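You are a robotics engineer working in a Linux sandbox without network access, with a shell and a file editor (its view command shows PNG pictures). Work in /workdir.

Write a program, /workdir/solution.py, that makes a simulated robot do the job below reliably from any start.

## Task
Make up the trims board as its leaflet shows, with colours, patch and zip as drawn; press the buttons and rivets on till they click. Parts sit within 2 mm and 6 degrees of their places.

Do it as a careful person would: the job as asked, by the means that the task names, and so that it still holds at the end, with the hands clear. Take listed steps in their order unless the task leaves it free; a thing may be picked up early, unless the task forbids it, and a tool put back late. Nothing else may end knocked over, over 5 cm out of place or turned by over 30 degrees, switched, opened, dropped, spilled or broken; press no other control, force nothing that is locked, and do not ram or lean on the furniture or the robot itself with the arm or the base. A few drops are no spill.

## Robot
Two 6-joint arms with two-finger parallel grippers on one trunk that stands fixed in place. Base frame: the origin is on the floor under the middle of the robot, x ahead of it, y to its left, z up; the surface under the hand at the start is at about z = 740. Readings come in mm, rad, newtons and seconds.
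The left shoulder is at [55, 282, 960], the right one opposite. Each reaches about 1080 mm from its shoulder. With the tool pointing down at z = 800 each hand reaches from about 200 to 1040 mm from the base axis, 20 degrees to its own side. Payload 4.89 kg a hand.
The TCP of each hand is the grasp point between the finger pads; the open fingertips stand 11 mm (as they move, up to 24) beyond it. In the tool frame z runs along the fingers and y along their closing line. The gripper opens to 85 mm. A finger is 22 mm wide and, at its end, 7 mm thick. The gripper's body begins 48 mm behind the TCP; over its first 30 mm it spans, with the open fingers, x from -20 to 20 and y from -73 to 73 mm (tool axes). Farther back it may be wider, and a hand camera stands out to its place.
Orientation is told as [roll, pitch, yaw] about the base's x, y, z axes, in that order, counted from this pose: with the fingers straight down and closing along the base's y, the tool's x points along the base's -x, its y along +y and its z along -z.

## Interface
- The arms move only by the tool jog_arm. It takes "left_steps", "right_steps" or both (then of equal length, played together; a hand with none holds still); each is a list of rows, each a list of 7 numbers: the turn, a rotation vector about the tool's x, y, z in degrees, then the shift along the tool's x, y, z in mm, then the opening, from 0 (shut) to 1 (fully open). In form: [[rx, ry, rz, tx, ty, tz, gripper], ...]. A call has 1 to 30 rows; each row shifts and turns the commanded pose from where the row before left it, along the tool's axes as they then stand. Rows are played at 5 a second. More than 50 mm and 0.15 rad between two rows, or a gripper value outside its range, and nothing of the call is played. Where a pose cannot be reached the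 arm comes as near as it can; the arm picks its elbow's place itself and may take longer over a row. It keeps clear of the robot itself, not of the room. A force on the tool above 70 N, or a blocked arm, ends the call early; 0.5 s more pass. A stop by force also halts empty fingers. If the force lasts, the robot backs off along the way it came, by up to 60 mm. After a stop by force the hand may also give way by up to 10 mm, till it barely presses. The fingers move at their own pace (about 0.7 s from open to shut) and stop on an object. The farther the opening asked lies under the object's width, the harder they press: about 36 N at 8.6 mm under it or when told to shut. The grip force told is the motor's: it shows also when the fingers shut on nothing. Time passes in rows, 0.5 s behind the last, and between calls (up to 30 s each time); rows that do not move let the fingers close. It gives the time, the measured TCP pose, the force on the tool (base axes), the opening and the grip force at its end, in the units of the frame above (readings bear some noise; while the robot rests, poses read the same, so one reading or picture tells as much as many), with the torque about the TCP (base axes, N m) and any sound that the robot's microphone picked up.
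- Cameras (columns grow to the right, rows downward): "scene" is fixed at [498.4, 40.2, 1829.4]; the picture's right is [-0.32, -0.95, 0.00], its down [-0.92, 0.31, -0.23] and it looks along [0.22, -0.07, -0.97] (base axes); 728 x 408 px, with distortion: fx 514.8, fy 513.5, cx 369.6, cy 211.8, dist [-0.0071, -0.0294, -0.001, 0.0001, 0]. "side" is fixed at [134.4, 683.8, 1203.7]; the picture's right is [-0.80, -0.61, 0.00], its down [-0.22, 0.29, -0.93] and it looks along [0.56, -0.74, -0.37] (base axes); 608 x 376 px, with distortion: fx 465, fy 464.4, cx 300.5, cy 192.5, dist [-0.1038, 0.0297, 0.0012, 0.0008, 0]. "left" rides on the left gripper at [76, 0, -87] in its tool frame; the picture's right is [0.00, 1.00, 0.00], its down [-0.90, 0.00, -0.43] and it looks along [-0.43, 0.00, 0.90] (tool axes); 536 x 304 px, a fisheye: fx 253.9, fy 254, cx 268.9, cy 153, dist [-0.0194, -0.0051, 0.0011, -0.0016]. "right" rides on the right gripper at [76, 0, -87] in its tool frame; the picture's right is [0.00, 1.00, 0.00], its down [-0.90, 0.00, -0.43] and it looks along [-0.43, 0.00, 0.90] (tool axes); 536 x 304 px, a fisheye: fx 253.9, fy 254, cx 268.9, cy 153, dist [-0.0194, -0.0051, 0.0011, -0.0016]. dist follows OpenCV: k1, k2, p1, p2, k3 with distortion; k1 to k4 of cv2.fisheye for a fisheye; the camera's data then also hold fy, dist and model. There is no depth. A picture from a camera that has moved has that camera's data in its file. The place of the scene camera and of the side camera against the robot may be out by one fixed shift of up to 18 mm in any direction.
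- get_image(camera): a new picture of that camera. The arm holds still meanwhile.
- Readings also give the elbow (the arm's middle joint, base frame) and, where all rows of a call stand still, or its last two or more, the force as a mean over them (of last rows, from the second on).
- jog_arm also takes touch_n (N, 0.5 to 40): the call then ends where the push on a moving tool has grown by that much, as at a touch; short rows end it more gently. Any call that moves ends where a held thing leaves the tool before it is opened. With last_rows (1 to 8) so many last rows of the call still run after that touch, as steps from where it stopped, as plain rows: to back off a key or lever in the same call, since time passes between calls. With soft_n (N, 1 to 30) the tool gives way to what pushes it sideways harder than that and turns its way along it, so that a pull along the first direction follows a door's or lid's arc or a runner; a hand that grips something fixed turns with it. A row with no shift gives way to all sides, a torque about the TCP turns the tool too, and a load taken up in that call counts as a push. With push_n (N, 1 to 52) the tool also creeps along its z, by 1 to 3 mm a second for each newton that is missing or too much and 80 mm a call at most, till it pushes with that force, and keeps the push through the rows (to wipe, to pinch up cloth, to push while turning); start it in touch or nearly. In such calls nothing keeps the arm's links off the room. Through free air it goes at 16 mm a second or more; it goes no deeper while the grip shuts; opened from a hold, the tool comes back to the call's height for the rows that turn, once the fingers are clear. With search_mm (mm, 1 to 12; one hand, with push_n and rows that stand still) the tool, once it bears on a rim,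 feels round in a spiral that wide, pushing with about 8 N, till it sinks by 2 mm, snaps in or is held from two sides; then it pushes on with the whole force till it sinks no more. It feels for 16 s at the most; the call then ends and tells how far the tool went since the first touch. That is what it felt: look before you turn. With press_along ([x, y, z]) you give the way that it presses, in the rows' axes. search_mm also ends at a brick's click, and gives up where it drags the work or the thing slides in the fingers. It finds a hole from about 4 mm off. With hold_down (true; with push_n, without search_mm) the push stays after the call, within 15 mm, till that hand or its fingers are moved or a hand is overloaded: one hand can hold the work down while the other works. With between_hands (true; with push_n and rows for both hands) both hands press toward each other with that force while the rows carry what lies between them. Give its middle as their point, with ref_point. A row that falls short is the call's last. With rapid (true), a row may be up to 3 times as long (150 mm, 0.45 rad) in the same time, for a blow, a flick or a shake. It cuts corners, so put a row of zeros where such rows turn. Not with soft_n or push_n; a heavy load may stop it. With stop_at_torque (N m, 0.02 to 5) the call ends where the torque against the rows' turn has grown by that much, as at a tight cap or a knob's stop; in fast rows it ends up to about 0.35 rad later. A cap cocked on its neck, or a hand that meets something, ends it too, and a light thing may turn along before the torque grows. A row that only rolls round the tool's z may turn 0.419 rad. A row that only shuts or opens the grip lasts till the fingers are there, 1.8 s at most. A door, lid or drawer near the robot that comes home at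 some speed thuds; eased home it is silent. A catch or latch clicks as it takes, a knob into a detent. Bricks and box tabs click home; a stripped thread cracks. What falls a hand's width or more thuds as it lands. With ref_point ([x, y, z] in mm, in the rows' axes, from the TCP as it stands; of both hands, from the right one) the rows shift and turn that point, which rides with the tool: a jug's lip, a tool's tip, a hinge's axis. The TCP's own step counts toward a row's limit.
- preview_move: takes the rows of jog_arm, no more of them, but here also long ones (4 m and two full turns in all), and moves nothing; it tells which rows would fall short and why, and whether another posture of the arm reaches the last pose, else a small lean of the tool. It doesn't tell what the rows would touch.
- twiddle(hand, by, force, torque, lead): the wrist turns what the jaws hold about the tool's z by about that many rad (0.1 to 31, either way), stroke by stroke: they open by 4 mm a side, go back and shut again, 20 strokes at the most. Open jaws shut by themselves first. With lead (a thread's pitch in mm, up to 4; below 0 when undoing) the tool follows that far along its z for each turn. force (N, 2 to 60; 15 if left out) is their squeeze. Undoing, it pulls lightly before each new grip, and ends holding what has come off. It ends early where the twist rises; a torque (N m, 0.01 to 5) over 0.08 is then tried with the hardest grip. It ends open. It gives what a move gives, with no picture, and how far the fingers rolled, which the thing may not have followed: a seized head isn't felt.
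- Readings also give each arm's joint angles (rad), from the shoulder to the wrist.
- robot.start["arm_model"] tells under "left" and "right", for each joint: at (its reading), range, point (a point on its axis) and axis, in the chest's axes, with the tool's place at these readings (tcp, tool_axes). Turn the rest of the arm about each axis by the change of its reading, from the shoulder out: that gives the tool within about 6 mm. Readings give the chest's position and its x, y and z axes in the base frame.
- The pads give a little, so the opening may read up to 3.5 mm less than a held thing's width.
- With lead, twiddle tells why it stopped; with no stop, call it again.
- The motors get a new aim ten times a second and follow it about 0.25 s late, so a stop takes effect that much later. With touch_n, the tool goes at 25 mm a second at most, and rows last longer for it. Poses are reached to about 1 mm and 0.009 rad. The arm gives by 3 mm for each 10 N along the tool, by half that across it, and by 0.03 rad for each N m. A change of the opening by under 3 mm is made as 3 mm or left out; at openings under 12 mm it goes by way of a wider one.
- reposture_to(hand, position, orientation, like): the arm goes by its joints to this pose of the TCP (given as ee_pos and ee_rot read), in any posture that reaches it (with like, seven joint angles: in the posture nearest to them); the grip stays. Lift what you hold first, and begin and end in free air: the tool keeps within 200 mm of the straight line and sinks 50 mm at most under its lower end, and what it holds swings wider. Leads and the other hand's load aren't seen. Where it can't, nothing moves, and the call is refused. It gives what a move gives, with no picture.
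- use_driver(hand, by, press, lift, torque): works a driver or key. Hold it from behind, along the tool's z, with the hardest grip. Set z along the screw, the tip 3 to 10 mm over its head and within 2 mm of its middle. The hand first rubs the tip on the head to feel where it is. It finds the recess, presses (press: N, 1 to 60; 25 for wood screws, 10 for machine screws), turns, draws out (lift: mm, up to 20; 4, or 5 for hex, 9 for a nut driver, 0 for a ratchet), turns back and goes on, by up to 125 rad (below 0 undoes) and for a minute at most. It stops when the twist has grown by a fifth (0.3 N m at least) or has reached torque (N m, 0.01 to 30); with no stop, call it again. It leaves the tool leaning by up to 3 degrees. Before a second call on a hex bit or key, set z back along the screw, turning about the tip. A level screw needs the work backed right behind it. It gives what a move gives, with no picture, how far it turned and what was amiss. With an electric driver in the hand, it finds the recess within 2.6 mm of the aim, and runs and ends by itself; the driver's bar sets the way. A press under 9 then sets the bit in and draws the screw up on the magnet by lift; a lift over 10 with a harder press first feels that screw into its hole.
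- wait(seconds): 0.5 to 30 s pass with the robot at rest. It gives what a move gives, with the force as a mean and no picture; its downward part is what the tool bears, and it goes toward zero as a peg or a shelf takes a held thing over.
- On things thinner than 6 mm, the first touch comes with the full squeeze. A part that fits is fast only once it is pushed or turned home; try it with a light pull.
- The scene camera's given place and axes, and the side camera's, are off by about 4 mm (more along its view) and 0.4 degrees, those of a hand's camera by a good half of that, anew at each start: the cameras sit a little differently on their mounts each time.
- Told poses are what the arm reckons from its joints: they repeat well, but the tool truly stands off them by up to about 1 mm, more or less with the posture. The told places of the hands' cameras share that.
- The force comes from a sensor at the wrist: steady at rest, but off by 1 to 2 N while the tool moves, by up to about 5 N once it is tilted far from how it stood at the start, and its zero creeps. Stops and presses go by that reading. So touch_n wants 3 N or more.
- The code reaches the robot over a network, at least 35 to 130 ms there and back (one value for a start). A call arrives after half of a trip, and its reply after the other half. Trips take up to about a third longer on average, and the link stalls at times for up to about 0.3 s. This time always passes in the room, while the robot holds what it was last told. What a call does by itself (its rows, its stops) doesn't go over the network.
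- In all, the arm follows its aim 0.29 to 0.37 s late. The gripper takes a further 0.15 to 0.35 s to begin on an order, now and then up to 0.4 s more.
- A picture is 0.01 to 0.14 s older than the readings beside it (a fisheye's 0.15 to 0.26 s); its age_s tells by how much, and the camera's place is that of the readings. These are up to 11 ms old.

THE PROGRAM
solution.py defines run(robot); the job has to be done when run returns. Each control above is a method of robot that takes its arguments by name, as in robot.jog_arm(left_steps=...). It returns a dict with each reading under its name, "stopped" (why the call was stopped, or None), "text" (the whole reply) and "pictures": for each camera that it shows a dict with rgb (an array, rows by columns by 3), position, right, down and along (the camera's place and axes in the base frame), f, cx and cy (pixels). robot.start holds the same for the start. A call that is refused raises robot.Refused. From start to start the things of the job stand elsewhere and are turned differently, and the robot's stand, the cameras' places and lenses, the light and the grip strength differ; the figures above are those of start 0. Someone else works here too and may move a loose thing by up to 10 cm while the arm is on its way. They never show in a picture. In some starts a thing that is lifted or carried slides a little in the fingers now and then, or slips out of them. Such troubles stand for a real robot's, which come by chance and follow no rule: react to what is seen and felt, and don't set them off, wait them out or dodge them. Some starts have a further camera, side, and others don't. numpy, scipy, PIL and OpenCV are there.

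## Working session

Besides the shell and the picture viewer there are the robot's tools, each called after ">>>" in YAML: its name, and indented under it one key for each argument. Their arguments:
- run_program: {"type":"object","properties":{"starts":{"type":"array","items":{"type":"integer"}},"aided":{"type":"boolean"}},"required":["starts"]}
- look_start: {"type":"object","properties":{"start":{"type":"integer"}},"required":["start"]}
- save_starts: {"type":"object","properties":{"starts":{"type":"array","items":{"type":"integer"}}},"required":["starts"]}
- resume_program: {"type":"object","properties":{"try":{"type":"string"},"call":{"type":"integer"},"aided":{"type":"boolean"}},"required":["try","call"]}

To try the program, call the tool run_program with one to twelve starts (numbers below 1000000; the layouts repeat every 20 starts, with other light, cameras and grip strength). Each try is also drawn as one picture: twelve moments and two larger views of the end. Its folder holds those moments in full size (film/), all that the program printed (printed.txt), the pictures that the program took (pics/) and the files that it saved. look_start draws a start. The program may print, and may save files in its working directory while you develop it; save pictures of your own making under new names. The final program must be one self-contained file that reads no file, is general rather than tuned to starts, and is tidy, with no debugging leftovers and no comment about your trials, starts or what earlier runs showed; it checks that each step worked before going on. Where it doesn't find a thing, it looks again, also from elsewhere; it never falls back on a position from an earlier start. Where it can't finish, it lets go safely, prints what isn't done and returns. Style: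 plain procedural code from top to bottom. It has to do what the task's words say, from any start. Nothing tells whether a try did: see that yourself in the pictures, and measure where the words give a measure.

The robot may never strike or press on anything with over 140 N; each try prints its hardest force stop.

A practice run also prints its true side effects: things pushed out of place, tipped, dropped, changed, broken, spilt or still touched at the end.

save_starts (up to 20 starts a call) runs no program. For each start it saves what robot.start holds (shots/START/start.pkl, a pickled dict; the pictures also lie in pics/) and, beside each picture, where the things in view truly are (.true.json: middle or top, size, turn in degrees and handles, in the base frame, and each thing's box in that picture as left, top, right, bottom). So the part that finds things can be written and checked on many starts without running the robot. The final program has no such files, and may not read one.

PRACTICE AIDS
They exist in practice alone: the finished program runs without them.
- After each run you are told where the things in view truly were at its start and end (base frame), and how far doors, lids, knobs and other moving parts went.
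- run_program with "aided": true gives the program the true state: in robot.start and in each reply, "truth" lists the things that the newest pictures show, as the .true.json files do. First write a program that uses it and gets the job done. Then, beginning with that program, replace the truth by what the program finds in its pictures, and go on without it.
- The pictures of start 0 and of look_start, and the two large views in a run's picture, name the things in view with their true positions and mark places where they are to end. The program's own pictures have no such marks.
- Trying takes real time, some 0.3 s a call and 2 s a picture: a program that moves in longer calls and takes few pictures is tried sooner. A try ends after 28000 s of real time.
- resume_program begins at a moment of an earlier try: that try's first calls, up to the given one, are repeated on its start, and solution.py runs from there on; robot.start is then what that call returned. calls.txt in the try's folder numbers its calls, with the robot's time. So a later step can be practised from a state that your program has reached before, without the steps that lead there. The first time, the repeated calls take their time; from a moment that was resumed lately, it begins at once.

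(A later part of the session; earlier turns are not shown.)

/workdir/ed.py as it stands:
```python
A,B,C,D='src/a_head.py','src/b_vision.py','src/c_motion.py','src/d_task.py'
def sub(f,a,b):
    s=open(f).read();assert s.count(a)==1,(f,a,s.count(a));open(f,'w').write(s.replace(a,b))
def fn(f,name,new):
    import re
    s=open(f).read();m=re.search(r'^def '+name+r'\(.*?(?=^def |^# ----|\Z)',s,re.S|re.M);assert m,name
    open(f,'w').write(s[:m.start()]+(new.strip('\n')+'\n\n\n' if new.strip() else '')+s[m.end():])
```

```bash
cd /workdir && sed -n 1060,1584p solution.py
```

```text
            if cost < best[0]:
                picking, turn = best_spin(hand, name, pose, hold, points)
                cost += picking
                if cost < best[0] and not is_askew(pose):
                    cost += plan_placing(hand, name, hold, points)[0] if is_straight(pose, hold) else SECOND_GRIP
                if cost < best[0]:
                    best = cost, hand, hold, pose @ turn @ inv(hold)
    return best


def plan_grasp(name):
    pose = places[name]
    cost, hand, hold, tool = best_grasp(name, pose)
    failures = sum(norm(failed[:2, 3] - pose[:2, 3]) < max(HALF[KIND[name]]) + 25 for failed in room['failed'])
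    unpromising = cost > AWKWARD or (failures > 2 and oddness(name, pose))
    if cost == np.inf or (unpromising and plan_slide(name) is not None):
        raise HemmedIn(f'no hand can take the {name} where it is')
    room['trying'] = [tool]
    return hand, hold, tool


def plan_press(hand, name, top):
    """The tool's pose with its shut fingertips on this point of a part."""
    points, options = obstacles(name), []
    for lean, spin in itertools.product(range(-32, 49, 8), range(0, 360, 10)):
        tip = pose_at((-10 * np.sign(lean), 0, fingertip(0)), (0, -lean, 0)) @ DOWN
        tool = pose_at(top, (0, 0, spin)) @ inv(tip)
        effort = abs(lean) + norm(attitude(hand, tool) - attitude(hand, hands[hand]['aim'])) / 30
        options.append((effort + awkwardness(hand, tool, 0, points, 3), tool))
    cost, tool = min(options, key=lambda option: option[0])
    if cost == np.inf:
        raise Trouble(f'there is no room to press the {name}')
    return tool


def plan_slide(name):
    """The shortest free slide that brings a hemmed-in part to where it is easy to take, or None."""
    pose, points = places[name], obstacles(name)
    points = points[points[:, 2] > corners_of(name, pose)[:, 2].min() + 2] * (1, 1, 0) + (0, 0, pose[2, 3])

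    def overlap(shift):
        return (HALF[KIND[name]] - abs(transform(inv(pose), points - shift))).min(1).max()

    allowed, best = max(overlap(0), 2) + 0.5, (np.inf, None)
    for distance, way in itertools.product((20, 45, 80, 130, 190), circle(1, 0, 36)[0]):
        end = nudged(pose, distance * way)
        inside = (room['area'][0] + 40 < end[:2, 3]).all() and (end[:2, 3] < room['area'][1] - 40).all()
        if best[0] > 12 and inside and all(overlap(part * way) < allowed for part in range(5, distance + 1, 5)):
            best = min(best, (best_grasp(name, end)[0], distance * way), key=lambda option: option[0])
    return best[1]


# ---------------------------------------------------------------- looking round

def get_ready(robot):
    for store in (hands, places, fitted, snapped, perched, room):
        store.clear()
    room.update(robot=robot, trays=[], heard=[], trying=[], failed=[], absent=[], rounds=itertools.cycle(SURVEYS))
    for hand in SIDE:
        shoulder = np.add(robot.start['chest position'], robot.start['arm_model'][hand]['point'][0])
        hands[hand] = dict(shoulder=shoulder, mount=np.eye(4), cast=table_colour(robot.start['pictures'][hand]),
                           opening=1.0, load=None, parked=True)
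    note_readings(robot.start)
    for state in hands.values():
        state.update(aim=state['pose'], zero=state['force'])


def find_table_and_board():
    views = [prepare(hand, room['robot'].start['pictures'][hand]) for hand in SIDE]
    for x, y in ((720, 250), (560, 200), (780, 300)):
        for hand in SIDE:
            hover(hand, tool_pose((x, y * SIDE[hand], TABLE + 305)))
            hands[hand]['parked'] = False
            views.append(look(hand))
        room['area'] = table_area(views)
        board = None if room['area'] is None else find(views, 'board', *room['area'])
        if board is not None:
            note_place('board', board)
            return
    raise Trouble('the trims board is nowhere to be seen')


def note_place(name, pose):
    """Keep a thing's pose in mind; what is on the board goes with the board."""
    places[name] = pose
    places.update({part: destination(part) for part in fitted})


def calibrate(hand):
    """Find how the camera truly sits on this hand, from three looks at the bare board."""
    for attempt in range(3):
        views = []
        for yaw, height, back in ((-90, 110, 10), (0, 145, 30), (90, 110, 10)):
            above = tool_pose(places['board'][:3, 3] + (0, 0, height + 15 * attempt), yaw)
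            travel(hand, above @ pose_at((back, 0, 0)), FULL_GAP)
            views.append(look(hand))
        board, share, mount = measure(views, 'board', places['board'], (8, 8, 0, 0, 0, 3), (10, 5, 3, 2),
                                      (3, 3, 3, 0.4, 0.4, 0.4))
        if share > 0.85:
            hands[hand]['mount'] = mount
            note_place('board', board)
            return
        survey(['board'])
    raise Trouble(f'the {hand} camera does not show the board clearly')


def survey(names):
    """Look over the whole table for these things; for those that don't show, again from elsewhere."""
    (_, right), (foot, left) = room['area']
    for name in set(names) - {'board'}:
        places.pop(name, None)
    names = sorted(names, key=lambda name: (name != 'board', COLOUR[name] == 'silver', COLOUR[name] == 'white'))
    for least, (height, stops) in zip((0.3, 0.25, 0.18), room['rounds']):
        views = []
        for hand in sorted(SIDE, key=lambda hand: hands[hand]['parked']):
            for back, aside in stops:
                views.append(look_from(hand, (foot - back, (left + right) / 2 + aside * SIDE[hand], TABLE + height)))
        room['views'] = views
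        for name in list(names):
            pose = find(views, name, *room['area'], least)
            if pose is not None:
                note_place(name, pose)
                names.remove(name)
        if not names:
            return


def look_from(hand, position):
    travel(hand, tool_pose(position), None if hands[hand]['load'] else FULL_GAP)
    return without_load(hand, look(hand))


def close_views(pose):
    """Three close looks at one spot, from different sides."""
    x, y = pose[:2, 3]
    return [look_from(nearer_hand(pose), (min(x + ahead, room['area'][1, 0] - 10), y + aside, CLEAR + 25))
            for ahead, aside in ((25, -75), (25, 75), (-25, 0))]


def without_load(hand, view):
    if not hands[hand]['load']:
        return view
    name, hold = hands[hand]['load']
    return masked(view, [corners_of(name, view['tool'] @ hold)])


def without_spools(views):
    spools = [corners_of(name, pose) for name, pose in places.items() if KIND[name] == 'spool']
    return [masked(view, spools) for view in views]


def find_nearby(views, name):
    """Bring a loose part's pose up to date. Tells how far that is from where it was thought to be."""
    middle = places[name][:3, 3]
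    pose = find(views, name, *np.clip((middle[:2] - 120, middle[:2] + 120), *room['area']))
    if pose is None and len(views) > 2:
        pose = find(views, name, middle[:2] - 25, middle[:2] + 25, least=0.12)
    if pose is None:
        room['absent'].append((name, middle[:2]))
        raise Trouble(f'the {name} is not where it was')
    note_place(name, pose)
    return norm(pose[:2, 3] - middle[:2])


def measure_board(views):
    """Bring the board's pose up to date from close views. Tells whether it was still there."""
    board, share, _ = measure(without_spools(views), 'board', places['board'], (1.5, 1.5, 0.1, 0, 0, 0.5))
    if share > 0.7:
        note_place('board', at_height(board, BOARD))
    return share > 0.7


def measure_load(hand, view):
    """Bring the pose of the part in the fingers up to date; it may have slid between the pads."""
    name, hold = hands[hand]['load']
    kind, views = KIND[name], [dict(view, camera=inv(view['tool']) @ view['camera'])]
    if kind in HEAD:
        tight, loose, slips = (0.1, 0, 0, 0, 0, 0), (1, 0, 0, 0, 0, 0), grid(range(-8, 9, 2), 0, 0)
    else:
        tight, loose = (0.5, 0.2, 0.1, 0.1, 0.5 if kind in CARDS else 0.1, 0.3), (2, 0.2, 1, 0.1, 2, 0.3)
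        slips = grid(range(-9, 10, 3), (0, 4, 8), range(-12, 13, 6))
    hold, share, _ = measure(views, name, hold, tight, (2.5, 2.5))
    if share < 0.8:
        starts = [nudged(hold, (x, 0, z), (0, pitch, 0)) for x, z, pitch in slips]
        results = [measure(views, name, start, loose, (4, 2.5)) for start in starts]
        eye = views[0]['camera'][:3, 3]
        slid, better, _ = max(results, key=lambda fit: fit[1] ** 2 * len(outline(name, transform(inv(fit[0]), eye))[0]))
        if better > max(share + 0.2, 0.75) and (kind not in HEAD or norm(slid - hold) > 1):
            hold = slid
        share = max(share, better)
    if share < 0.3:
        raise Trouble(f'the {name} is not straight in the fingers')
    hands[hand]['load'] = name, hold


def is_seated(views, name):
    """Whether the views show the part at its place; before its click it may stand a little higher."""
    kind = KIND[name]
    place = nudged(destination(name), (0, 0, 1.2 * (kind in HEAD and name not in snapped)))
    views = views if kind == 'spool' else without_spools(views)
    slack = (2, 2, 0.5, 0.3, 3, 3) if kind in CARDS else (2, 2, 0, 0, 0, 0)
    pose, share, _ = measure(views, name, place, slack, (3, 2))
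    score = match(views, marks(name, place), place[None])[0]
    near = norm(corners_of(name, pose) - corners_of(name, place), axis=1).max() < (3 if kind in CARDS else 2)
    vouched = name in snapped or (near and share > 0.5)
    if name not in snapped and find_hole(views, name, place)[0] > DARK_HOLE:
        return False
    return score > 0.1 if vouched else kind in HEAD and score > 0.6


def check_place(hand, name):
    views = [look(hand)]
    if not measure_board(views) or not is_seated(views, name):
        raise Trouble(f'the {name} does not show in its place')


def look_at_place(name):
    """Close views of a part's place, with the board found anew if it has been moved."""
    for _ in range(3):
        views = close_views(destination(name))
        if measure_board(views):
            return views
        survey(['board'])
    raise Trouble('the board does not show clearly')


# ---------------------------------------------------------------- the steps

def side_view(name):
    """A look at a part from beside and above where the hand is to take it."""
    hand, hold, tool = plan_grasp(name)
    inward = tool[:2, 1] * np.sign(tool[:3, 1] @ (hands[hand]['shoulder'] - tool[:3, 3]))
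    travel(hand, nudged(tool, (*50 * inward, 90 if KIND[name] == 'spool' else 75)), open_gap(name, hold))
    return look(hand)


def hover_over(name):
    hand, hold, tool = plan_grasp(name)
    travel(hand, nudged(tool, (0, 0, 40 if KIND[name] == 'spool' else 25)), open_gap(name, hold))
    return hand, hold, tool


def approach(name, in_doubt):
    """Bring a hand over a part, measuring it on the way: (hand, hold, the tool's pose to grip)."""
    for _ in range(4):
        views = close_views(places[name]) if in_doubt or oddness(name, places[name]) else [side_view(name)]
        if find_nearby(views, name) > 25:
            continue
        seen = places[name]
        views.append(look(hover_over(name)[0]))
        outlined = KIND[name] in HEAD and measure(views[-1:], name, seen, (1, 1, 0, 0, 0, 0), (3, 2))[1] > 0.45
        if outlined or find_nearby(views[-1:], name) < 15:
            note_place(name, seen)
            find_nearby(views, name)
            return hover_over(name)
    raise Trouble(f'the {name} does not keep still')


def check_grip(hand):
    name, hold = hands[hand]['load']
    if hands[hand]['gap'] < hands[hand]['opening'] * FULL_GAP + 2:
        hands[hand]['load'] = None
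    if abs(hands[hand]['gap'] - grip_width(name, hold) + 0.5) > 2.5:
        raise Trouble(f'the {name} is not rightly in the fingers')


def pick(name, in_doubt):
    """Take a part off whatever it rests on. Gives the hand, and whether the part may have lain askew."""
    hand, hold, tool = approach(name, in_doubt)
    state, kind, width, wide = hands[hand], KIND[name], grip_width(name, hold), open_gap(name, hold)
    deeper = 5 if kind in CARDS and oddness(name, places[name]) else 0
    if move(hand, nudged(tool, (0, 0, -deeper)), step=3, touch=4) or push(hand)[2] > 1.5:
        short = state['pose'][2, 3] - tool[2, 3]
        move(hand, at_height(state['aim'], state['pose'][2, 3] + fingertip(width) - fingertip(wide) - 0.2))
        if short > (6 if kind == 'spool' else 3):
            raise Trouble(f'something is in the way at the {name}')
    set_gap(hand, 0 if kind in HEAD else width - 5)
    if not (6.3 if kind in HEAD else width - 3) < state['gap'] < width + 2:
        set_gap(hand, wide)
        hover(hand, nudged(state['aim'], (0, 0, 25)), step=10)
        raise Trouble(f'the fingers missed the {name}')
    sunk = transform(inv(state['pose']), tool[:3, 3]) * (1, 0, 1)
    state['load'] = name, nudged(hold, sunk)
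    pose = places.pop(name)
    askew = not is_straight(pose, hold) or sunk[2] < -2 or (kind in HEAD and over_board(pose))
    hover(hand, nudged(state['aim'], (0, 0, 16)), step=4)
    check_grip(hand)
    room.update(trying=[], failed=[])
    return hand, askew


def release(hand):
    name, hold = hands[hand]['load']
    hands[hand]['load'] = None
    note_place(name, hands[hand]['pose'] @ hold)
    set_gap(hand, open_gap(name, hold))


def free_spots(name):
    """Spots where the table showed bare all round at the last survey, each as (cost, spot)."""
    (front, right), (foot, left) = room['area']
    reach = max(HALF[KIND[name]]) + 25
    area = np.concatenate([circle(radius, 0, int(radius))[0] for radius in np.arange(reach, 0, -10)])
    spots = grid(np.arange(front + 40, foot - 100, 20), np.arange(right + 120, left - 120, 20), TABLE)
    bare = match(room['views'], [('table', 1, area)], np.array([pose_at(spot) for spot in spots]))
    return [(100 * (1 - score), spot) for score, spot in zip(bare, spots) if not over_board(pose_at(spot))]


def plan_setting_down(hand):
    """The tool's pose with its load on the bare table near by, upright as far as the hand can lean."""
    state = hands[hand]
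    name, hold = state['load']
    lean = np.degrees(np.arctan2(hold[0, 2], -hold[2, 2])) if abs(hold[1, 2]) < 0.7 else 0
    if KIND[name] == 'spool' or abs(lean) > 160:
        lean = (lean + 90) % 180 - 90       # either end may be up
    lean = np.clip(lean, -36, 65 if KIND[name] in HEAD else 72)
    leaning, points = inv(pose_at(hold[:3, 3], (0, -lean, 0)) @ DOWN), obstacles(name)
    spots = [(cost + norm(spot[:2] - state['pose'][:2, 3]) / 25, spot) for cost, spot in free_spots(name)]
    best = np.inf, None
    for cost, spot in sorted(spots, key=lambda option: option[0]):
        cost += max(0, max(HALF[KIND[name]]) + 30 - norm(points[:, :2] - spot[:2], axis=1).min())
        if cost < best[0]:
            heading = arm_posture(hand, pose_at(spot, (0, 0, 90 * SIDE[hand])) @ leaning)[0]
            yaw = heading + 80 * SIDE[hand] if lean > 40 else attitude(hand, state['aim'])[2]
            tool = pose_at(spot, (0, 0, np.clip(yaw, heading - 140, heading + 140))) @ leaning
            lowest = np.r_[hand_corners(tool, state['gap']), corners_of(name, tool @ hold)][:, 2].min()
            tool = nudged(tool, (0, 0, TABLE - lowest))
            cost += awkwardness(hand, tool, max(state['gap'], 60), points, 20)
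            best = min(best, (cost, tool), key=lambda option: option[0])
    if best[1] is None:
        raise Trouble(f'there is no room to set the {name} down')
    return best[1]


def set_down(hand):
    name, _ = hands[hand]['load']
    tool = plan_setting_down(hand)
    travel(hand, nudged(tool, (0, 0, 15)))
    move(hand, nudged(tool, (0, 0, -10)), step=1, touch=4)
    release(hand)
    move(hand, nudged(hands[hand]['aim'], (0, 0, 20)) @ pose_at((0, 0, -35)), step=10)
    (across, _, _, x), (along, _, _, y) = places[name][:2]
    note_place(name, pose_at((x, y, TABLE + HALF[KIND[name]][2]), (0, 0, np.degrees(np.arctan2(along, across)))))


def slide_free(name):
    """Draw a part into the open with the shut fingertips resting lightly on it."""
    room.update(trying=[], failed=[])
    pose, shift = places[name], plan_slide(name)
    if shift is None:
        raise Trouble(f'the {name} cannot be slid free')
    hand = nearer_hand(pose)
    height = HALF[KIND[name]][0 if abs(pose[2, 2]) < 0.3 else 2]
    tool = plan_press(hand, name, pose[:3, 3] + (0, 0, height))
    travel(hand, nudged(tool, (0, 0, 20)), gap=0)
    move(hand, nudged(tool, (0, 0, -8)), step=2, touch=4)
    move(hand, nudged(hands[hand]['aim'], (0, 0, -1.5)))
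    move(hand, within_reach(hand, nudged(hands[hand]['aim'], shift)), step=5, touch=12)
    hover(hand, nudged(hands[hand]['aim'], (0, 0, 25)), step=8)
    note_place(name, nudged(pose, (hands[hand]['pose'][:3, 3] - tool[:3, 3]) * (1, 1, 0)))


def fetch(name, in_doubt):
    """Take a part in a hand, after setting it straight on the table if it lay askew. Gives the hand."""
    for _ in range(6):
        try:
            hand, askew = pick(name, in_doubt)
        except HemmedIn:
            if not in_doubt:
                raise
            slide_free(name)
            continue
        if not askew:
            return hand
        set_down(hand)
    raise Trouble(f'the {name} cannot be taken straight')


def line_up(hand, name):
    """Bring the held part over its place, measuring both: the tool's pose with the part seated."""
    def seat():
        return destination(name) @ turn @ inv(hands[hand]['load'][1])

    for _ in range(3):
        cost, turn = plan_placing(hand, name, hands[hand]['load'][1], obstacles(name))
        if cost == np.inf:
            raise Trouble(f'the {name} cannot be put on the way it is held')
        for height in (75, ENTRY[KIND[name]][0] + 12):
            travel(hand, nudged(seat(), (0, 0, height)))
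            check_grip(hand)
            view = look(hand)
            if height < 75 or KIND[name] not in HEAD:
                measure_load(hand, view)
            if not measure_board([without_load(hand, view)]):
                break
        else:
            return seat()
        survey(['board'])
    raise Trouble('the board does not show clearly')


def thread_on(hand, name, seat):
    """Lower the held part over its pins, trying a little to each side if need be. Tells whether it went on."""
    kind, state = KIND[name], hands[hand]
    entry, stop, allowance = ENTRY[kind]
    stop = max(stop, BOARD + 0.5 - hand_corners(seat, state['gap'])[:, 2].min())
    hover(hand, nudged(seat, (0, 0, entry + 7)), step=4)
    for x, y in ((0, 0), (1.3, 0), (-1.3, 0), (2.6, 0), (-2.6, 0), (0, 1.3), (0, -1.3)):
        tried = nudged(seat, (seat[:3, :2] @ (x, y)) * (1, 1, 0))
        hover(hand, nudged(tried, (0, 0, entry + 3)), step=2)
        move(hand, nudged(tried, (0, 0, stop - 3 if kind in HEAD else entry - 2.5)), step=1, rest=1)
        entered = kind in HEAD or push(hand)[2] < 2.5
        if entered and kind not in HEAD:
            move(hand, nudged(tried, (0, 0, stop - (kind == 'spool'))), step=2, touch=6)
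        if entered and state['pose'][2, 3] - seat[2, 3] < stop + allowance:
            return True
        move(hand, nudged(tried, (0, 0, entry + 4)), step=3)
    return False


def put_on(hand, name):
    room['heard'].clear()
    snapped.discard(name)
    perched.discard(name)
    for _ in range(2):
        if thread_on(hand, name, line_up(hand, name)):
            release(hand)
            hover(hand, nudged(hands[hand]['aim'], (0, 0, 35)), step=10)
            listen_for(name)
            check_place(hand, name)
            return
    raise Trouble(f'the {name} does not go on')


def listen_for(name):
    """Tells whether the part has clicked, and not sprung off since."""
    if room['heard']:
        (snapped.discard if room['heard'][-1] == 'pop' else snapped.add)(name)
        room['heard'].clear()
    return name in snapped


def press_home(hand, name):
    """Press a button or a rivet down with the shut fingertips until it clicks."""
    tool = plan_press(hand, name, transform(destination(name), (0, 0, HALF[KIND[name]][2] + 1)))
    travel(hand, nudged(tool, (0, 0, 30)), gap=0)
    if move(hand, nudged(tool, (0, 0, 3)), step=4, touch=5):
        move(hand, nudged(tool, (0, 0, 30)), step=8)
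        perched.add(name)
        raise Trouble(f'the {name} stands too high')
    hover(hand, hands[hand]['aim'])
    offset = np.array([0, 0, 1.0])
    while not listen_for(name) and push(hand)[2] < 52 and offset[2] > -40:
        offset += np.r_[0.15 * push(hand)[:2], -4]
        move(hand, nudged(tool, offset), step=1.5)
    move(hand, nudged(tool, (0, 0, 30)), step=8)
    hover(hand, hands[hand]['aim'], gap=50)
    if not listen_for(name):
        perched.add(name)
        raise Trouble(f'the {name} did not click')
    check_place(hand, name)


def empty_hands():
    for hand in SIDE:
        if hands[hand]['load']:
            set_down(hand)


def fit(name, in_doubt=False):
    """Get one part onto its place. After a mishap, look where everything is and go on from there."""
    for _ in range(12):
        try:
            empty_hands()
            hand = nearer_hand(destination(name))
            if not in_doubt or name in perched or not is_seated(look_at_place(name), name):
                if in_doubt or name not in places:
                    survey([part for part in LEAFLET if part not in fitted])
                    if name not in places:
                        raise Trouble(f'the {name} is nowhere to be seen')
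                hand = fetch(name, in_doubt)
                put_on(hand, name)
            if KIND[name] in HEAD and not listen_for(name):
                press_home(hand, name)
            fitted.add(name)
            note_place(name, destination(name))
            return
        except Trouble as trouble:
            print(f'Looking again: {trouble}.')
            room.update(failed=room['failed'] + room['trying'], trying=[])
            in_doubt = True
    raise Trouble(f'the {name} could not be put on')


def check_all():
    """Look the finished board over, and see to whatever does not show in its place."""
    views = look_at_place('zip')
    for name in [name for name in LEAFLET if not is_seated(views, name)]:
        if not is_seated(look_at_place(name), name):
            fitted.discard(name)
            if KIND[name] in ('zip', 'spool'):
                fit(name, in_doubt=True)


def run(robot):
    get_ready(robot)
    try:
        find_table_and_board()
        for hand in ('right', 'left'):
            calibrate(hand)
        survey(LEAFLET)
        room['trays'] = [tray_points(card, places[card]) for card in CARDS
                         if card in places and not oddness(card, places[card])]
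        for name in LEAFLET:
            fit(name)
        check_all()
    except Trouble as trouble:
        print(f'Stopped: {trouble}.')
    for tidy in (empty_hands, lambda: park('left'), lambda: park('right')):
        try:
            tidy()
        except Trouble as trouble:
            print(f'While drawing back: {trouble}.')
    missing = [name for name in LEAFLET if name not in fitted]
    print('Not done: ' + ', '.join(missing) if missing else 'The trims board is made up.')
```

```bash
cd /workdir && cat build.py ends.py h_drop2.py; ls src; ls runs | tr '\n' ' '; diff -r src_032 src_034
```

```text
import glob,sys
src=''.join(open(f).read() for f in sorted(glob.glob('/workdir/src/[a-z]_*.py'))).rstrip()+'\n'
open('/workdir/sol.py','w').write(src)
if len(sys.argv)>1:
    open('/workdir/solution.py','w').write(src+('' if sys.argv[1]=='final' else '\n\n'+'\n'.join(open(a).read() for a in sys.argv[1:])))
import sys, numpy as np
P=np.array([(-98,57),(-40,57),(18,57),(87,-45),(-40,-2),(-105,-58),(-63,-58),(-21,-58),(21,-58),(61,-45),(113,-45)],float)
for line in open(sys.argv[1]):
    a,b=line.split('|'); s,x,y,t=map(float,a.split()); q=np.array(b.split(),float).reshape(-1,2)
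    def err(x,y,t):
        c,s_=np.cos(np.radians(t)),np.sin(np.radians(t))
        return np.linalg.norm((q-(x,y))@np.array([[c,-s_],[s_,c]])-P,axis=1)
    raw=err(x,y,t)
    g=np.linspace(-.5,.5,11)
    best=min((err(x+i,y+j,t+k) for i in g for j in g for k in g),key=lambda e:(e**2).sum())
    print(int(s),'max as printed %.1f'%raw.max(),' within rounding of board pose %.1f'%best.max())
# practice of recovery: the harness itself lets each chosen part go once on its way
_line_up=line_up;DROPPED=set()
def line_up(hand,name):
    if name in DROPPED or name not in DROP: return _line_up(hand,name)
    DROPPED.add(name);st=hands[hand];rng=np.random.default_rng(int(abs(st['pose'][0,3])*100))
    _,turn=plan_placing(hand,name,st['load'][1],obstacles(name));goal=raised(hand,nudged(destination(name)@turn@inv(st['load'][1]),(0,0,75)))
    a=raised(hand,st['aim']);move(hand,a)
    ends=[np.r_[p[:3,3],attitude(hand,p)] for p in (a,goal)];d=norm((ends[1]-ends[0])[:3]);f=min(1,rng.uniform(0,1.15))
    at=lambda f:(lambda q:tool_pose(q[:3],q[5],q[3:5]))(ends[0]+np.clip(f,0,1)*(ends[1]-ends[0]))
    move(hand,at(f-80/d))
    hold=st['load'][1];st['load']=None
    move(hand,at(f+40/d),gap=open_gap(name,hold),step=int(rng.choice([20,40])),rest=3)
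    say('  LET GO');raise Trouble('practice')
_cv=close_views
def close_views(pose):
    v=_cv(pose)
    if 'approach' in H['stack'] and KIND[H['name']] in HEAD and EXTRA:
        H['stack'].append('extra')
        for yaw,aside in((60,-75),(-60,75)):
            p=transform(pose_at(pose[:3,3],(0,0,yaw)),(25,aside,0))
            look_from(nearer_hand(pose),(min(p[0],room['area'][1,0]-20),p[1],CLEAR+25),yaw)
        H['stack'].pop()
    return v
def look_from(hand, position,yaw=0):
    travel(hand, tool_pose(position,yaw), None if hands[hand]['load'] else FULL_GAP)
    return without_load(hand, look(hand))
EXTRA=0
a_head.py
b_vision.py
c_motion.py
d_task.py
002_start0 003_start0 004_start0 005_start0 006_start0 007_start0 008_start20 008_start21 008_start22 008_start23 008_start24 008_start25 008_start26 008_start27 008_start28 008_start29 009_start30 009_start31 009_start32 009_start33 009_start34 009_start35 009_start36 009_start37 009_start38 009_start39 009_start41 010_start0 010_start5 011_start0 011_start1 011_start2 011_start3 011_start4 011_start5 012_start0 012_start17 012_start3 013_start6 013_start7 013_start8 013_start9 014_start1 014_start5 015_start10 015_start13 015_start17 015_start8 016_start10 016_start13 016_start17 016_start8 017_start10 017_start17 018_start11 018_start14 018_start19 019_start11 019_start12 019_start14 020_start11 020_start2 020_start5 021_start11 022_start1 022_start16 022_start7 023_start40 023_start42 023_start43 023_start44 023_start45 023_start46 023_start47 023_start48 023_start49 023_start50 024_start51 024_start52 024_start53 024_start54 024_start55 024_start56 024_start57 024_start58 024_start59 024_start61 025_start100 025_start101 025_start102 025_start103 025_start104 025_start105 025_start106 025_start107 025_start108 025_start109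 026_start110 026_start111 026_start112 026_start113 026_start114 026_start115 026_start116 026_start117 026_start118 026_start119 027_start101 027_start114 027_start117 028_start200 028_start203 028_start205 028_start208 028_start211 028_start214 029_start201 029_start202 029_start207 029_start209 029_start213 029_start217 030_start201 030_start202 030_start207 030_start209 030_start217 031_start201 031_start204 031_start209 031_start210 031_start217 031_start218 032_start207 032_start217 032_start218 033_start204 033_start206 033_start212 033_start215 033_start216 033_start219 034_start300 034_start301 034_start302 034_start303 034_start304 034_start305 034_start306 034_start307 034_start308 034_start309 035_start310 035_start311 035_start312 035_start313 035_start314 035_start315 035_start316 035_start317 035_start318 035_start319 diff -r src_032/a_head.py src_034/a_head.py
94c94
< AWKWARD = 45            # a grasp that costs more than this is not tried
---
> AWKWARD = 45            # a grasp that costs more than this is the last resort
diff -r src_032/c_motion.py src_034/c_motion.py
241c241
<     """Grips that lean one way, so that leaning the other sets the spool up; failing those, by its ends."""
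---
>     """Grips that lean one way, so that leaning the other sets the spool up; failing those, any that move it."""
243,245c243,247
<     grips = [(abs(lean + 25) / 5 + (7 - depth) / 2 + abs(roll) / 5, lean, 3, depth,
<               pose_at((12, 0, 0), (roll, 0, 0)) @ lying @ pose_at(turn=(end, 0, 0)))
<              for lean in (-25, -18) for end in (0, 180)
---
>     stances = [(abs(lean + 25) / 5, lean, 12) for lean in (-25, -18)]
>     stances += [(2 * SECOND_GRIP, 0, along) for along in (0, 6, 12, 18)]
>     grips = [(cost + (7 - depth) / 2 + abs(roll) / 5, lean, 3, depth,
>               pose_at((along, 0, 0), (roll, 0, 0)) @ lying @ pose_at(turn=(end, 0, 0)))
>              for cost, lean, along in stances for end in (0, 180)
247,248c249,250
<     return grips + [(20 + abs(lean) / 6, lean, 0, 6, pose_at(turn=(0, 0, turn)) @ lying)
<                     for lean in range(-24, 25, 12) for turn in (90, -90)]
---
>     return grips + [(SECOND_GRIP + 6 + abs(lean) / 6 + abs(off) / 2, lean, off, 6, pose_at(turn=(0, 0, turn)) @ lying)
>                     for lean in range(-24, 37, 12) for off in (0, 7, -7, 13, -13) for turn in (90, -90)]
333c335,336
<     if cost > AWKWARD or (failures > 2 and oddness(name, pose)):
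---
>     unpromising = cost > AWKWARD or (failures > 2 and oddness(name, pose))
>     if cost == np.inf or (unpromising and plan_slide(name) is not None):
354c357
<     """The shortest free slide that brings a hemmed-in part to where it is easy to take."""
---
>     """The shortest free slide that brings a hemmed-in part to where it is easy to take, or None."""
367,368d369
<     if best[1] is None:
<         raise Trouble(f'the {name} cannot be slid free')
diff -r src_032/d_task.py src_034/d_task.py
297a298,299
>     if shift is None:
>         raise Trouble(f'the {name} cannot be slid free')
```

```bash
cd /workdir && cat harness.py h_all.py h_edge.py h_which.py h_spools.py; for d in runs/033_*; do echo == $d; ls $d; tail -4 $d/printed.txt | cut -c1-220; wc -l $d/calls.txt; done
```

```text
# ======================= development harness =======================
import pickle, time, traceback, sys
np.set_printoptions(suppress=True, precision=1, linewidth=200)
LOG=[]; H={'truth':{}, 't':0, 'stack':[]}
TN={'board':'trims board','zip':'zip card','patch':'waist patch','rivet':'patch rivet','button':'tack button','spool':'sample spool'}
OUT=open('dev.txt','w')
def say(*a): print('%6.1f'%H['t'],*a,file=OUT,flush=True)
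def wrap(n,after=None,before=None):
    f=globals()[n]
    def g(*a,**k):
        H['stack'].append(n)
        try:
            b=before(*a,**k) if before else None
            r=f(*a,**k)
        except Trouble as e:
            if not getattr(e,'said',0) and str(e)!='practice': say('TROUBLE',n,e,'pic',len(LOG)-1);e.said=1
            raise
        finally: H['stack'].pop()
        if after: after(r,b,*a,**k)
        return r
    globals()[n]=g
class Spy:
    def __init__(s,r): s.r=r;s.start=r.start;s.Refused=r.Refused
    def get_image(s,**k):
        r=s.r.get_image(**k);H['now']=r.get('truth') or []
        for t in H['now']:
            key=(t['name'],tuple(t['centre']))
            held=[st['pose']@st['load'][1] for st in hands.values() if st['load']]
            if not any(k[0]==key[0] and norm(np.subtract(k[1],key[1]))<2.5 for k in H['truth']) and not any(norm(p[:3,3]-key[1])<25 for p in held):
                H['truth'][key]=t
                if H.get('go') and t['name'] in TN.values(): say('   new place',t['name'],t['centre'],t['yaw'],t['tilt'])
        return r
    def jog_arm(s,**k):
        r=s.r.jog_arm(**k);H['t']=r['t']
        t=[l[:100] for l in r['text'].split('\n') if not l.startswith(('t:','left_','right_','chest','left joints','right joints','taken','stops so'))]
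        t=[l[:60] for l in t if not l.startswith('heard') and not('as much as' in l and H['stack'][-2] in('set_down','thread_on','pick'))]
        if t: say('   ',H['stack'][-2:],t)
        return r
def a_prepare(v,b,hand,p):
    st=hands[hand];LOG.append(dict(pic={k:x for k,x in p.items() if k!='rgb'},png=cv2.imencode('.png',p['rgb'])[1],hand=hand,state={k:st[k] for k in('mount','cast','pose','gap','load','shoulder')},places=dict(places),fitted=set(fitted),truth=H.get('now'),stack=list(H['stack']),name=H.get('name'),t=H['t'],area=room.get('area'),trays=room.get('trays')))
def tr(name,pose):
    c=[t for t in H.get('now',[]) if t['name']==TN[KIND[name]]]
    if not c: return ''
    t=min(c,key=lambda t:norm(t['centre']-pose[:3,3]));return f"true-est {t['centre']-pose[:3,3]} z {t['centre'][2]} tilt {t['tilt']}"
def a_measure(r,b,views,name,*a,**k): H['share']=r[1];H['meas']=r[0];H['max']=max(H.get('max',0),r[1])
def b_fit(name,*a,**k): H['name']=name;H['go']=1;say('==',name)
def a_load(r,b,hand,view):
    n,h=hands[hand]['load'];d=inv(b)@h
    if norm(d[:3,3])>2 or H['max']<.5:say('  load pic',len(LOG)-1,'slip',d[:3,3],turn_between(np.eye(4),d),'sh %.2f'%H['max'],tr(n,view['tool']@h))
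def a_board(r,b,views):
    if not r or H['share']<.85 or norm(places['board'][:2,3]-b[:2,3])>2.2: say('  board',r,places['board'][:2,3]-b[:2,3],'%.2f'%turn_between(b,places['board'])[2],'sh %.2f'%H['share'])
def a_thread(r,b,hand,name,seat,*a,**k):
    if not r or norm(hands[hand]['pose'][:2,3]-seat[:2,3])>1: say('  thread',r,'err',hands[hand]['pose'][:3,3]-seat[:3,3],turn_between(seat,hands[hand]['pose']),'F',push(hand))
def a_check(r,b,hand,name,*a,**k):
    if H['share']<(.52 if KIND[name] in HEAD else .7): say('  check pic',len(LOG)-1,(H['meas'][:3,3]-destination(name)[:3,3])@hands[hand]['pose'][:3,:3],turn_between(destination(name),H['meas']),'sh %.2f'%H['share'],tr(name,destination(name)))
def a_approach(r,b,name,*a): say('  approach pic',len(LOG)-1,r[0],attitude(r[0],r[2]).round(),tr(name,places[name]))
def a_move(r,b,hand,goal,*a,**k):
    if H['stack'][-1:]==['press_home'] and 'gap' not in k and push(hand)[2]>32: say('    press z %.1f'%hands[hand]['pose'][2,3],'F',push(hand))
def a_survey(r,b,names,*a,**k):
    o=[]
    for n in names:
        if n not in places: o.append(n+' MISSING');continue
        c=[t for t in H['truth'].values() if t['name']==TN[KIND[n]]]
        e=min([norm(t['centre']-places[n][:3,3]-(0,0,{'board':7,'zip':3}.get(n,0))) for t in c],default=0)
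        if e>3:o.append(f'{n} off {e:.0f}')
    if o: say('survey pic',len(LOG)-1,o)
wrap('prepare',a_prepare);wrap('measure',a_measure);wrap('settle',a_measure);wrap('fit',None,b_fit);wrap('measure_load',a_load,lambda h,v:(H.update(max=0),hands[h]['load'][1])[1]);wrap('measure_board',a_board,lambda v:places['board'])
wrap('thread_on',a_thread);wrap('check_place',a_check);wrap('approach',a_approach);wrap('move',a_move);wrap('survey',a_survey)
wrap('set_gap',lambda r,b,h,g:say('  gap',hands[h]['gap'],'tip z %.1f'%hand_corners(hands[h]['pose'],hands[h]['gap'])[:,2].min(),'F',push(h)) if H['stack'][-1:]==['pick'] and (push(h)[2]>3 or abs(hands[h]['gap']-2*HALF[KIND[H['name']]][1])>2) else None)
wrap('pick',None);wrap('calibrate',lambda r,b,h:say('calibrated',h,'%.2f'%H['share']) if H['share']<.95 else 0)
for n in('press_home','line_up','put_on','fetch','check_all','close_views','look_at_place'):wrap(n)
wrap('slide_free',lambda r,b,n:say('  SLID',b[:3,3],places[n][:3,3]),lambda n:places[n])
wrap('set_down',lambda r,b,h:say('  set down',b,places[b][:3,3]),lambda h:hands[h]['load'][0])
wrap('is_seated',lambda r,b,v,n:None if r or H['share']<.3 else say('  NOT seated',n,'sh %.2f'%H['share'],'pic',len(LOG)-1))
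wrap('find_nearby',lambda r,b,v,n:say('  nearby moved %.1f'%r,'pic',len(LOG)-1,tr(n,places[n]),'zz %.2f'%places[n][2,2]) if r>4 else None)
real_run=run
def run(robot):
    try: real_run(Spy(robot))
    except Exception: say(traceback.format_exc());print('CRASH')
    T=robot.get_image(camera='scene').get('truth') or []
    b=[t for t in T if t['name']=='trims board']
    if b:
        Bp=pose_at((*b[0]['centre'][:2],BOARD),(0,0,b[0]['yaw']));o=[]
        for n,(k,_,p) in LEAFLET.items():
            d=transform(Bp,p);t=min([t for t in T if t['name']==TN[k]],key=lambda t:norm(t['centre']-d),default=None)
            if t is None: o.append(n+' unseen');continue
            e=norm((t['centre']-d)[:2]);dz=t['centre'][2]-dict(zip=758,patch=755,button=759,rivet=761,spool=781)[k]
            if e>2.2 or abs(dz)>.6 or t['tilt']%180>2 or k in CARDS and abs((t['yaw']-b[0]['yaw']+180)%360-180)>2: o.append(f"{n} {e:.1f} dz {dz} tilt {t['tilt']}")
        say('RESULT',o or 'ok')
    say('END cpu %.0f'%time.process_time(),'pics',len(LOG),sorted(set(LEAFLET)-fitted));pickle.dump(LOG,open('log.pkl','wb'))
DROP=set(LEAFLET)
# practice of recovery: the harness lets parts go beside the board's edge or over the zip
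_line_up=line_up;DROPPED=set()
def line_up(hand,name):
    if name in DROPPED or KIND[name] in('zip','spool'): return _line_up(hand,name)
    DROPPED.add(name);st=hands[hand];rng=np.random.default_rng(int(abs(st['pose'][0,3])*100));hold=st['load'][1]
    if name=='patch': spot=(rng.uniform(-90,50),rng.uniform(-45,25),25)
    else:
        r=HALF[KIND[name]][0]+rng.uniform(0,4);s=rng.choice([-1,1])
        spot=(rng.uniform(-110,110),s*(90+r),8) if rng.random()<.6 else (s*(130+r),rng.uniform(-70,70),8)
    part=st['aim']@hold;goal=nudged(st['aim'],transform(places['board'],spot)-part[:3,3])
    travel(hand,goal);st['load']=None;set_gap(hand,open_gap(name,hold))
    say('  LET GO',np.round(spot));raise Trouble('practice')
_lsg=lying_spool_grips;ENDS=set()
def lying_spool_grips():
    g=_lsg()
    return g if H['name'] in ENDS else [(c-20,*r) for c,*r in g if c>=20]+[(c+25,*r) for c,*r in g if c<20]
_sd=set_down
def set_down(hand): ENDS.add(H['name']);_sd(hand)
DROP={n for n in LEAFLET if KIND[n] in HEAD}
_fit=fit
def fit(name,*a,**k):
    if KIND[name]!='spool': _fit(name,*a,**k)
_fit=fit
def fit(name):
    if KIND[name] in ('spool',): _fit(name)
== runs/033_start204
calls.txt
dev.txt
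film.png
printed.txt
solution.py
Looking again: practice.
Looking again: practice.
Looking again: practice.
The trims board is made up.
992 runs/033_start204/calls.txt
== runs/033_start206
calls.txt
dev.txt
film.png
printed.txt
solution.py
Looking again: practice.
Looking again: practice.
Looking again: practice.
The trims board is made up.
1062 runs/033_start206/calls.txt
== runs/033_start212
calls.txt
dev.txt
film.png
printed.txt
solution.py
Looking again: the green spool cannot be slid free.
Looking again: the green spool cannot be slid free.
Stopped: the green spool could not be put on.
Not done: green spool
1342 runs/033_start212/calls.txt
== runs/033_start215
calls.txt
dev.txt
film.png
printed.txt
solution.py
Looking again: practice.
Looking again: practice.
Looking again: practice.
The trims board is made up.
976 runs/033_start215/calls.txt
== runs/033_start216
calls.txt
dev.txt
film.png
printed.txt
solution.py
Looking again: practice.
Looking again: practice.
Looking again: practice.
The trims board is made up.
969 runs/033_start216/calls.txt
== runs/033_start219
calls.txt
dev.txt
film.png
printed.txt
solution.py
Looking again: practice.
Looking again: practice.
Looking again: practice.
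The trims board is made up.
1083 runs/033_start219/calls.txt
```

```bash
cd /workdir && cat e56.py e57.py; nproc; free -g; df -h . | tail -1
```

```text
from ed import *
fn(C,'lying_spool_grips','''
def lying_spool_grips():
    """Grips that lean one way, so that leaning the other sets the spool up; failing those, any that move it."""
    lying = pose_at(turn=(0, -90, 0))
    stances = [(abs(lean + 25) / 5, lean, 12) for lean in (-25, -18)]
    stances += [(2 * SECOND_GRIP, 0, along) for along in (0, 6, 12, 18)]
    grips = [(cost + (7 - depth) / 2 + abs(roll) / 5, lean, 3, depth,
              pose_at((along, 0, 0), (roll, 0, 0)) @ lying @ pose_at(turn=(end, 0, 0)))
             for cost, lean, along in stances for end in (0, 180)
             for depth, roll in ((7, 0), (4, 0), (2, 0), (4, 15), (4, -15))]
    return grips + [(SECOND_GRIP + 6 + abs(lean) / 6 + abs(off) / 2, lean, off, 6, pose_at(turn=(0, 0, turn)) @ lying)
                    for lean in range(-24, 37, 12) for off in (0, 7, -7, 13, -13) for turn in (90, -90)]
''')
from ed import *
sub(C,"""    if cost > AWKWARD or (failures > 2 and oddness(name, pose)):
""","""    unpromising = cost > AWKWARD or (failures > 2 and oddness(name, pose))
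    if cost == np.inf or (unpromising and plan_slide(name) is not None):
""")
sub(C,"""    if best[1] is None:
        raise Trouble(f'the {name} cannot be slid free')
    return best[1]
""","""    return best[1]
""")
sub(C,'to where it is easy to take."""','to where it is easy to take, or None."""')
sub(D,"""    pose, shift = places[name], plan_slide(name)
""","""    pose, shift = places[name], plan_slide(name)
    if shift is None:
        raise Trouble(f'the {name} cannot be slid free')
""")
sub(A,"# a grasp that costs more than this is not tried","# a grasp that costs more than this is the last resort")
2
               total        used        free      shared  buff/cache   available
Mem:               3           0           3           0           0           3
Swap:              0           0           0
/dev/vda        252G  3.2G   78G   4% /
```

```bash
cd /workdir && tail -40 runs/033_start212/dev.txt | cut -c1-200; head -5 runs/033_start212/calls.txt | cut -c1-200; tail -8 runs/033_start212/calls.txt | cut -c1-200; ls *.pkl; ls | sed -n 75,200p | tr '\n' ' '
```

```text
1608.2   approach pic 228 right [0. 0. 3.] true-est [-0.3 -0.3 -0.5] z 767.0 tilt 180
1638.5    new place sample spool [745.0, -112.0, 781.0] 175.0 180
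1638.5 == white spool
1649.0   approach pic 233 right [ 0.  0. -0.] true-est [ 0.4  0.5 -0.5] z 775.0 tilt 0
1662.0   LET GO
1665.5    new place sample spool [758.0, -202.0, 763.0] -5.0 90
1717.0   approach pic 244 right [25. -2. 85.] true-est [-0.5 -0.1 -0.3] z 763.0 tilt 90
1745.0   set down white spool [ 636.1 -269.6  767.5]
1751.5    new place sample spool [636.0, -270.0, 767.0] 132.0 180
1761.4   approach pic 248 right [ 0.  0. -2.] true-est [-0.2 -0.4 -0.5] z 767.0 tilt 180
1791.9    new place sample spool [747.0, -54.0, 781.0] -8.0 180
1791.9 == green spool
1803.1   approach pic 253 right [0. 0. 0.] true-est [-0.7 -0.1 -0.5] z 775.0 tilt 0
1817.5   LET GO
1827.5    new place sample spool [772.0, -94.0, 769.0] -166.0 90
1858.8 TROUBLE approach no hand can take the green spool where it is pic 263
1858.8 TROUBLE slide_free the green spool cannot be slid free pic 263
1911.4 TROUBLE approach no hand can take the green spool where it is pic 277
1911.4 TROUBLE slide_free the green spool cannot be slid free pic 277
1972.3 TROUBLE approach no hand can take the green spool where it is pic 291
1972.3 TROUBLE slide_free the green spool cannot be slid free pic 291
2025.3 TROUBLE approach no hand can take the green spool where it is pic 305
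2025.3 TROUBLE slide_free the green spool cannot be slid free pic 305
2086.6 TROUBLE approach no hand can take the green spool where it is pic 319
2086.6 TROUBLE slide_free the green spool cannot be slid free pic 319
2176.6 TROUBLE approach no hand can take the green spool where it is pic 341
2176.6 TROUBLE slide_free the green spool cannot be slid free pic 341
2231.6 TROUBLE approach no hand can take the green spool where it is pic 355
2231.6 TROUBLE slide_free the green spool cannot be slid free pic 355
2293.5 TROUBLE approach no hand can take the green spool where it is pic 369
2293.5 TROUBLE slide_free the green spool cannot be slid free pic 369
2346.2 TROUBLE approach no hand can take the green spool where it is pic 383
2346.2 TROUBLE slide_free the green spool cannot be slid free pic 383
2407.8 TROUBLE approach no hand can take the green spool where it is pic 397
2407.8 TROUBLE slide_free the green spool cannot be slid free pic 397
2461.7 TROUBLE approach no hand can take the green spool where it is pic 411
2461.7 TROUBLE slide_free the green spool cannot be slid free pic 411
2461.7 TROUBLE fit the green spool could not be put on pic 411
2467.0 RESULT ['green spool 57.0 dz 0.0 tilt 180']
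2467.0 END cpu 338 pics 412 ['green spool']
1 2.0 s jog_arm
2 2.1 s get_image
3 4.7 s jog_arm
4 4.8 s get_image
5 8.1 s jog_arm
1335 2457.4 s get_image
1336 2459.6 s jog_arm
1337 2459.8 s get_image
1338 2461.7 s jog_arm
1339 2461.9 s get_image
1340 2463.7 s jog_arm
1341 2467.0 s jog_arm
1342 2467.1 s get_image
ba.pkl
ba3.pkl
ba3d.pkl
cal.pkl
fail0.pkl
fail1.pkl
lying.pkl
reach2.pkl
studs114.pkl
src_026 src_029 src_032 src_034 src_v1 start0 studs114.pkl sv.py t.py t1.py t10.py t11.py t12.py t13.py t14.py t15.py t16.py t17.py t18.py t19.py t2.py t20.py t21.py t22.py t23.py t24.py t25.py t3.py t30.py t31.py t32.py t33.py t34.py t35.py t36.py t37.py t38.py t39.py t4.py t40.py t41.py t42.py t43.py t44.py t45.py t46.py t47.py t48.py t5.py t6.py t7.py t8.py t9.py truth.py v vis.py x1.py xlib.py 
```

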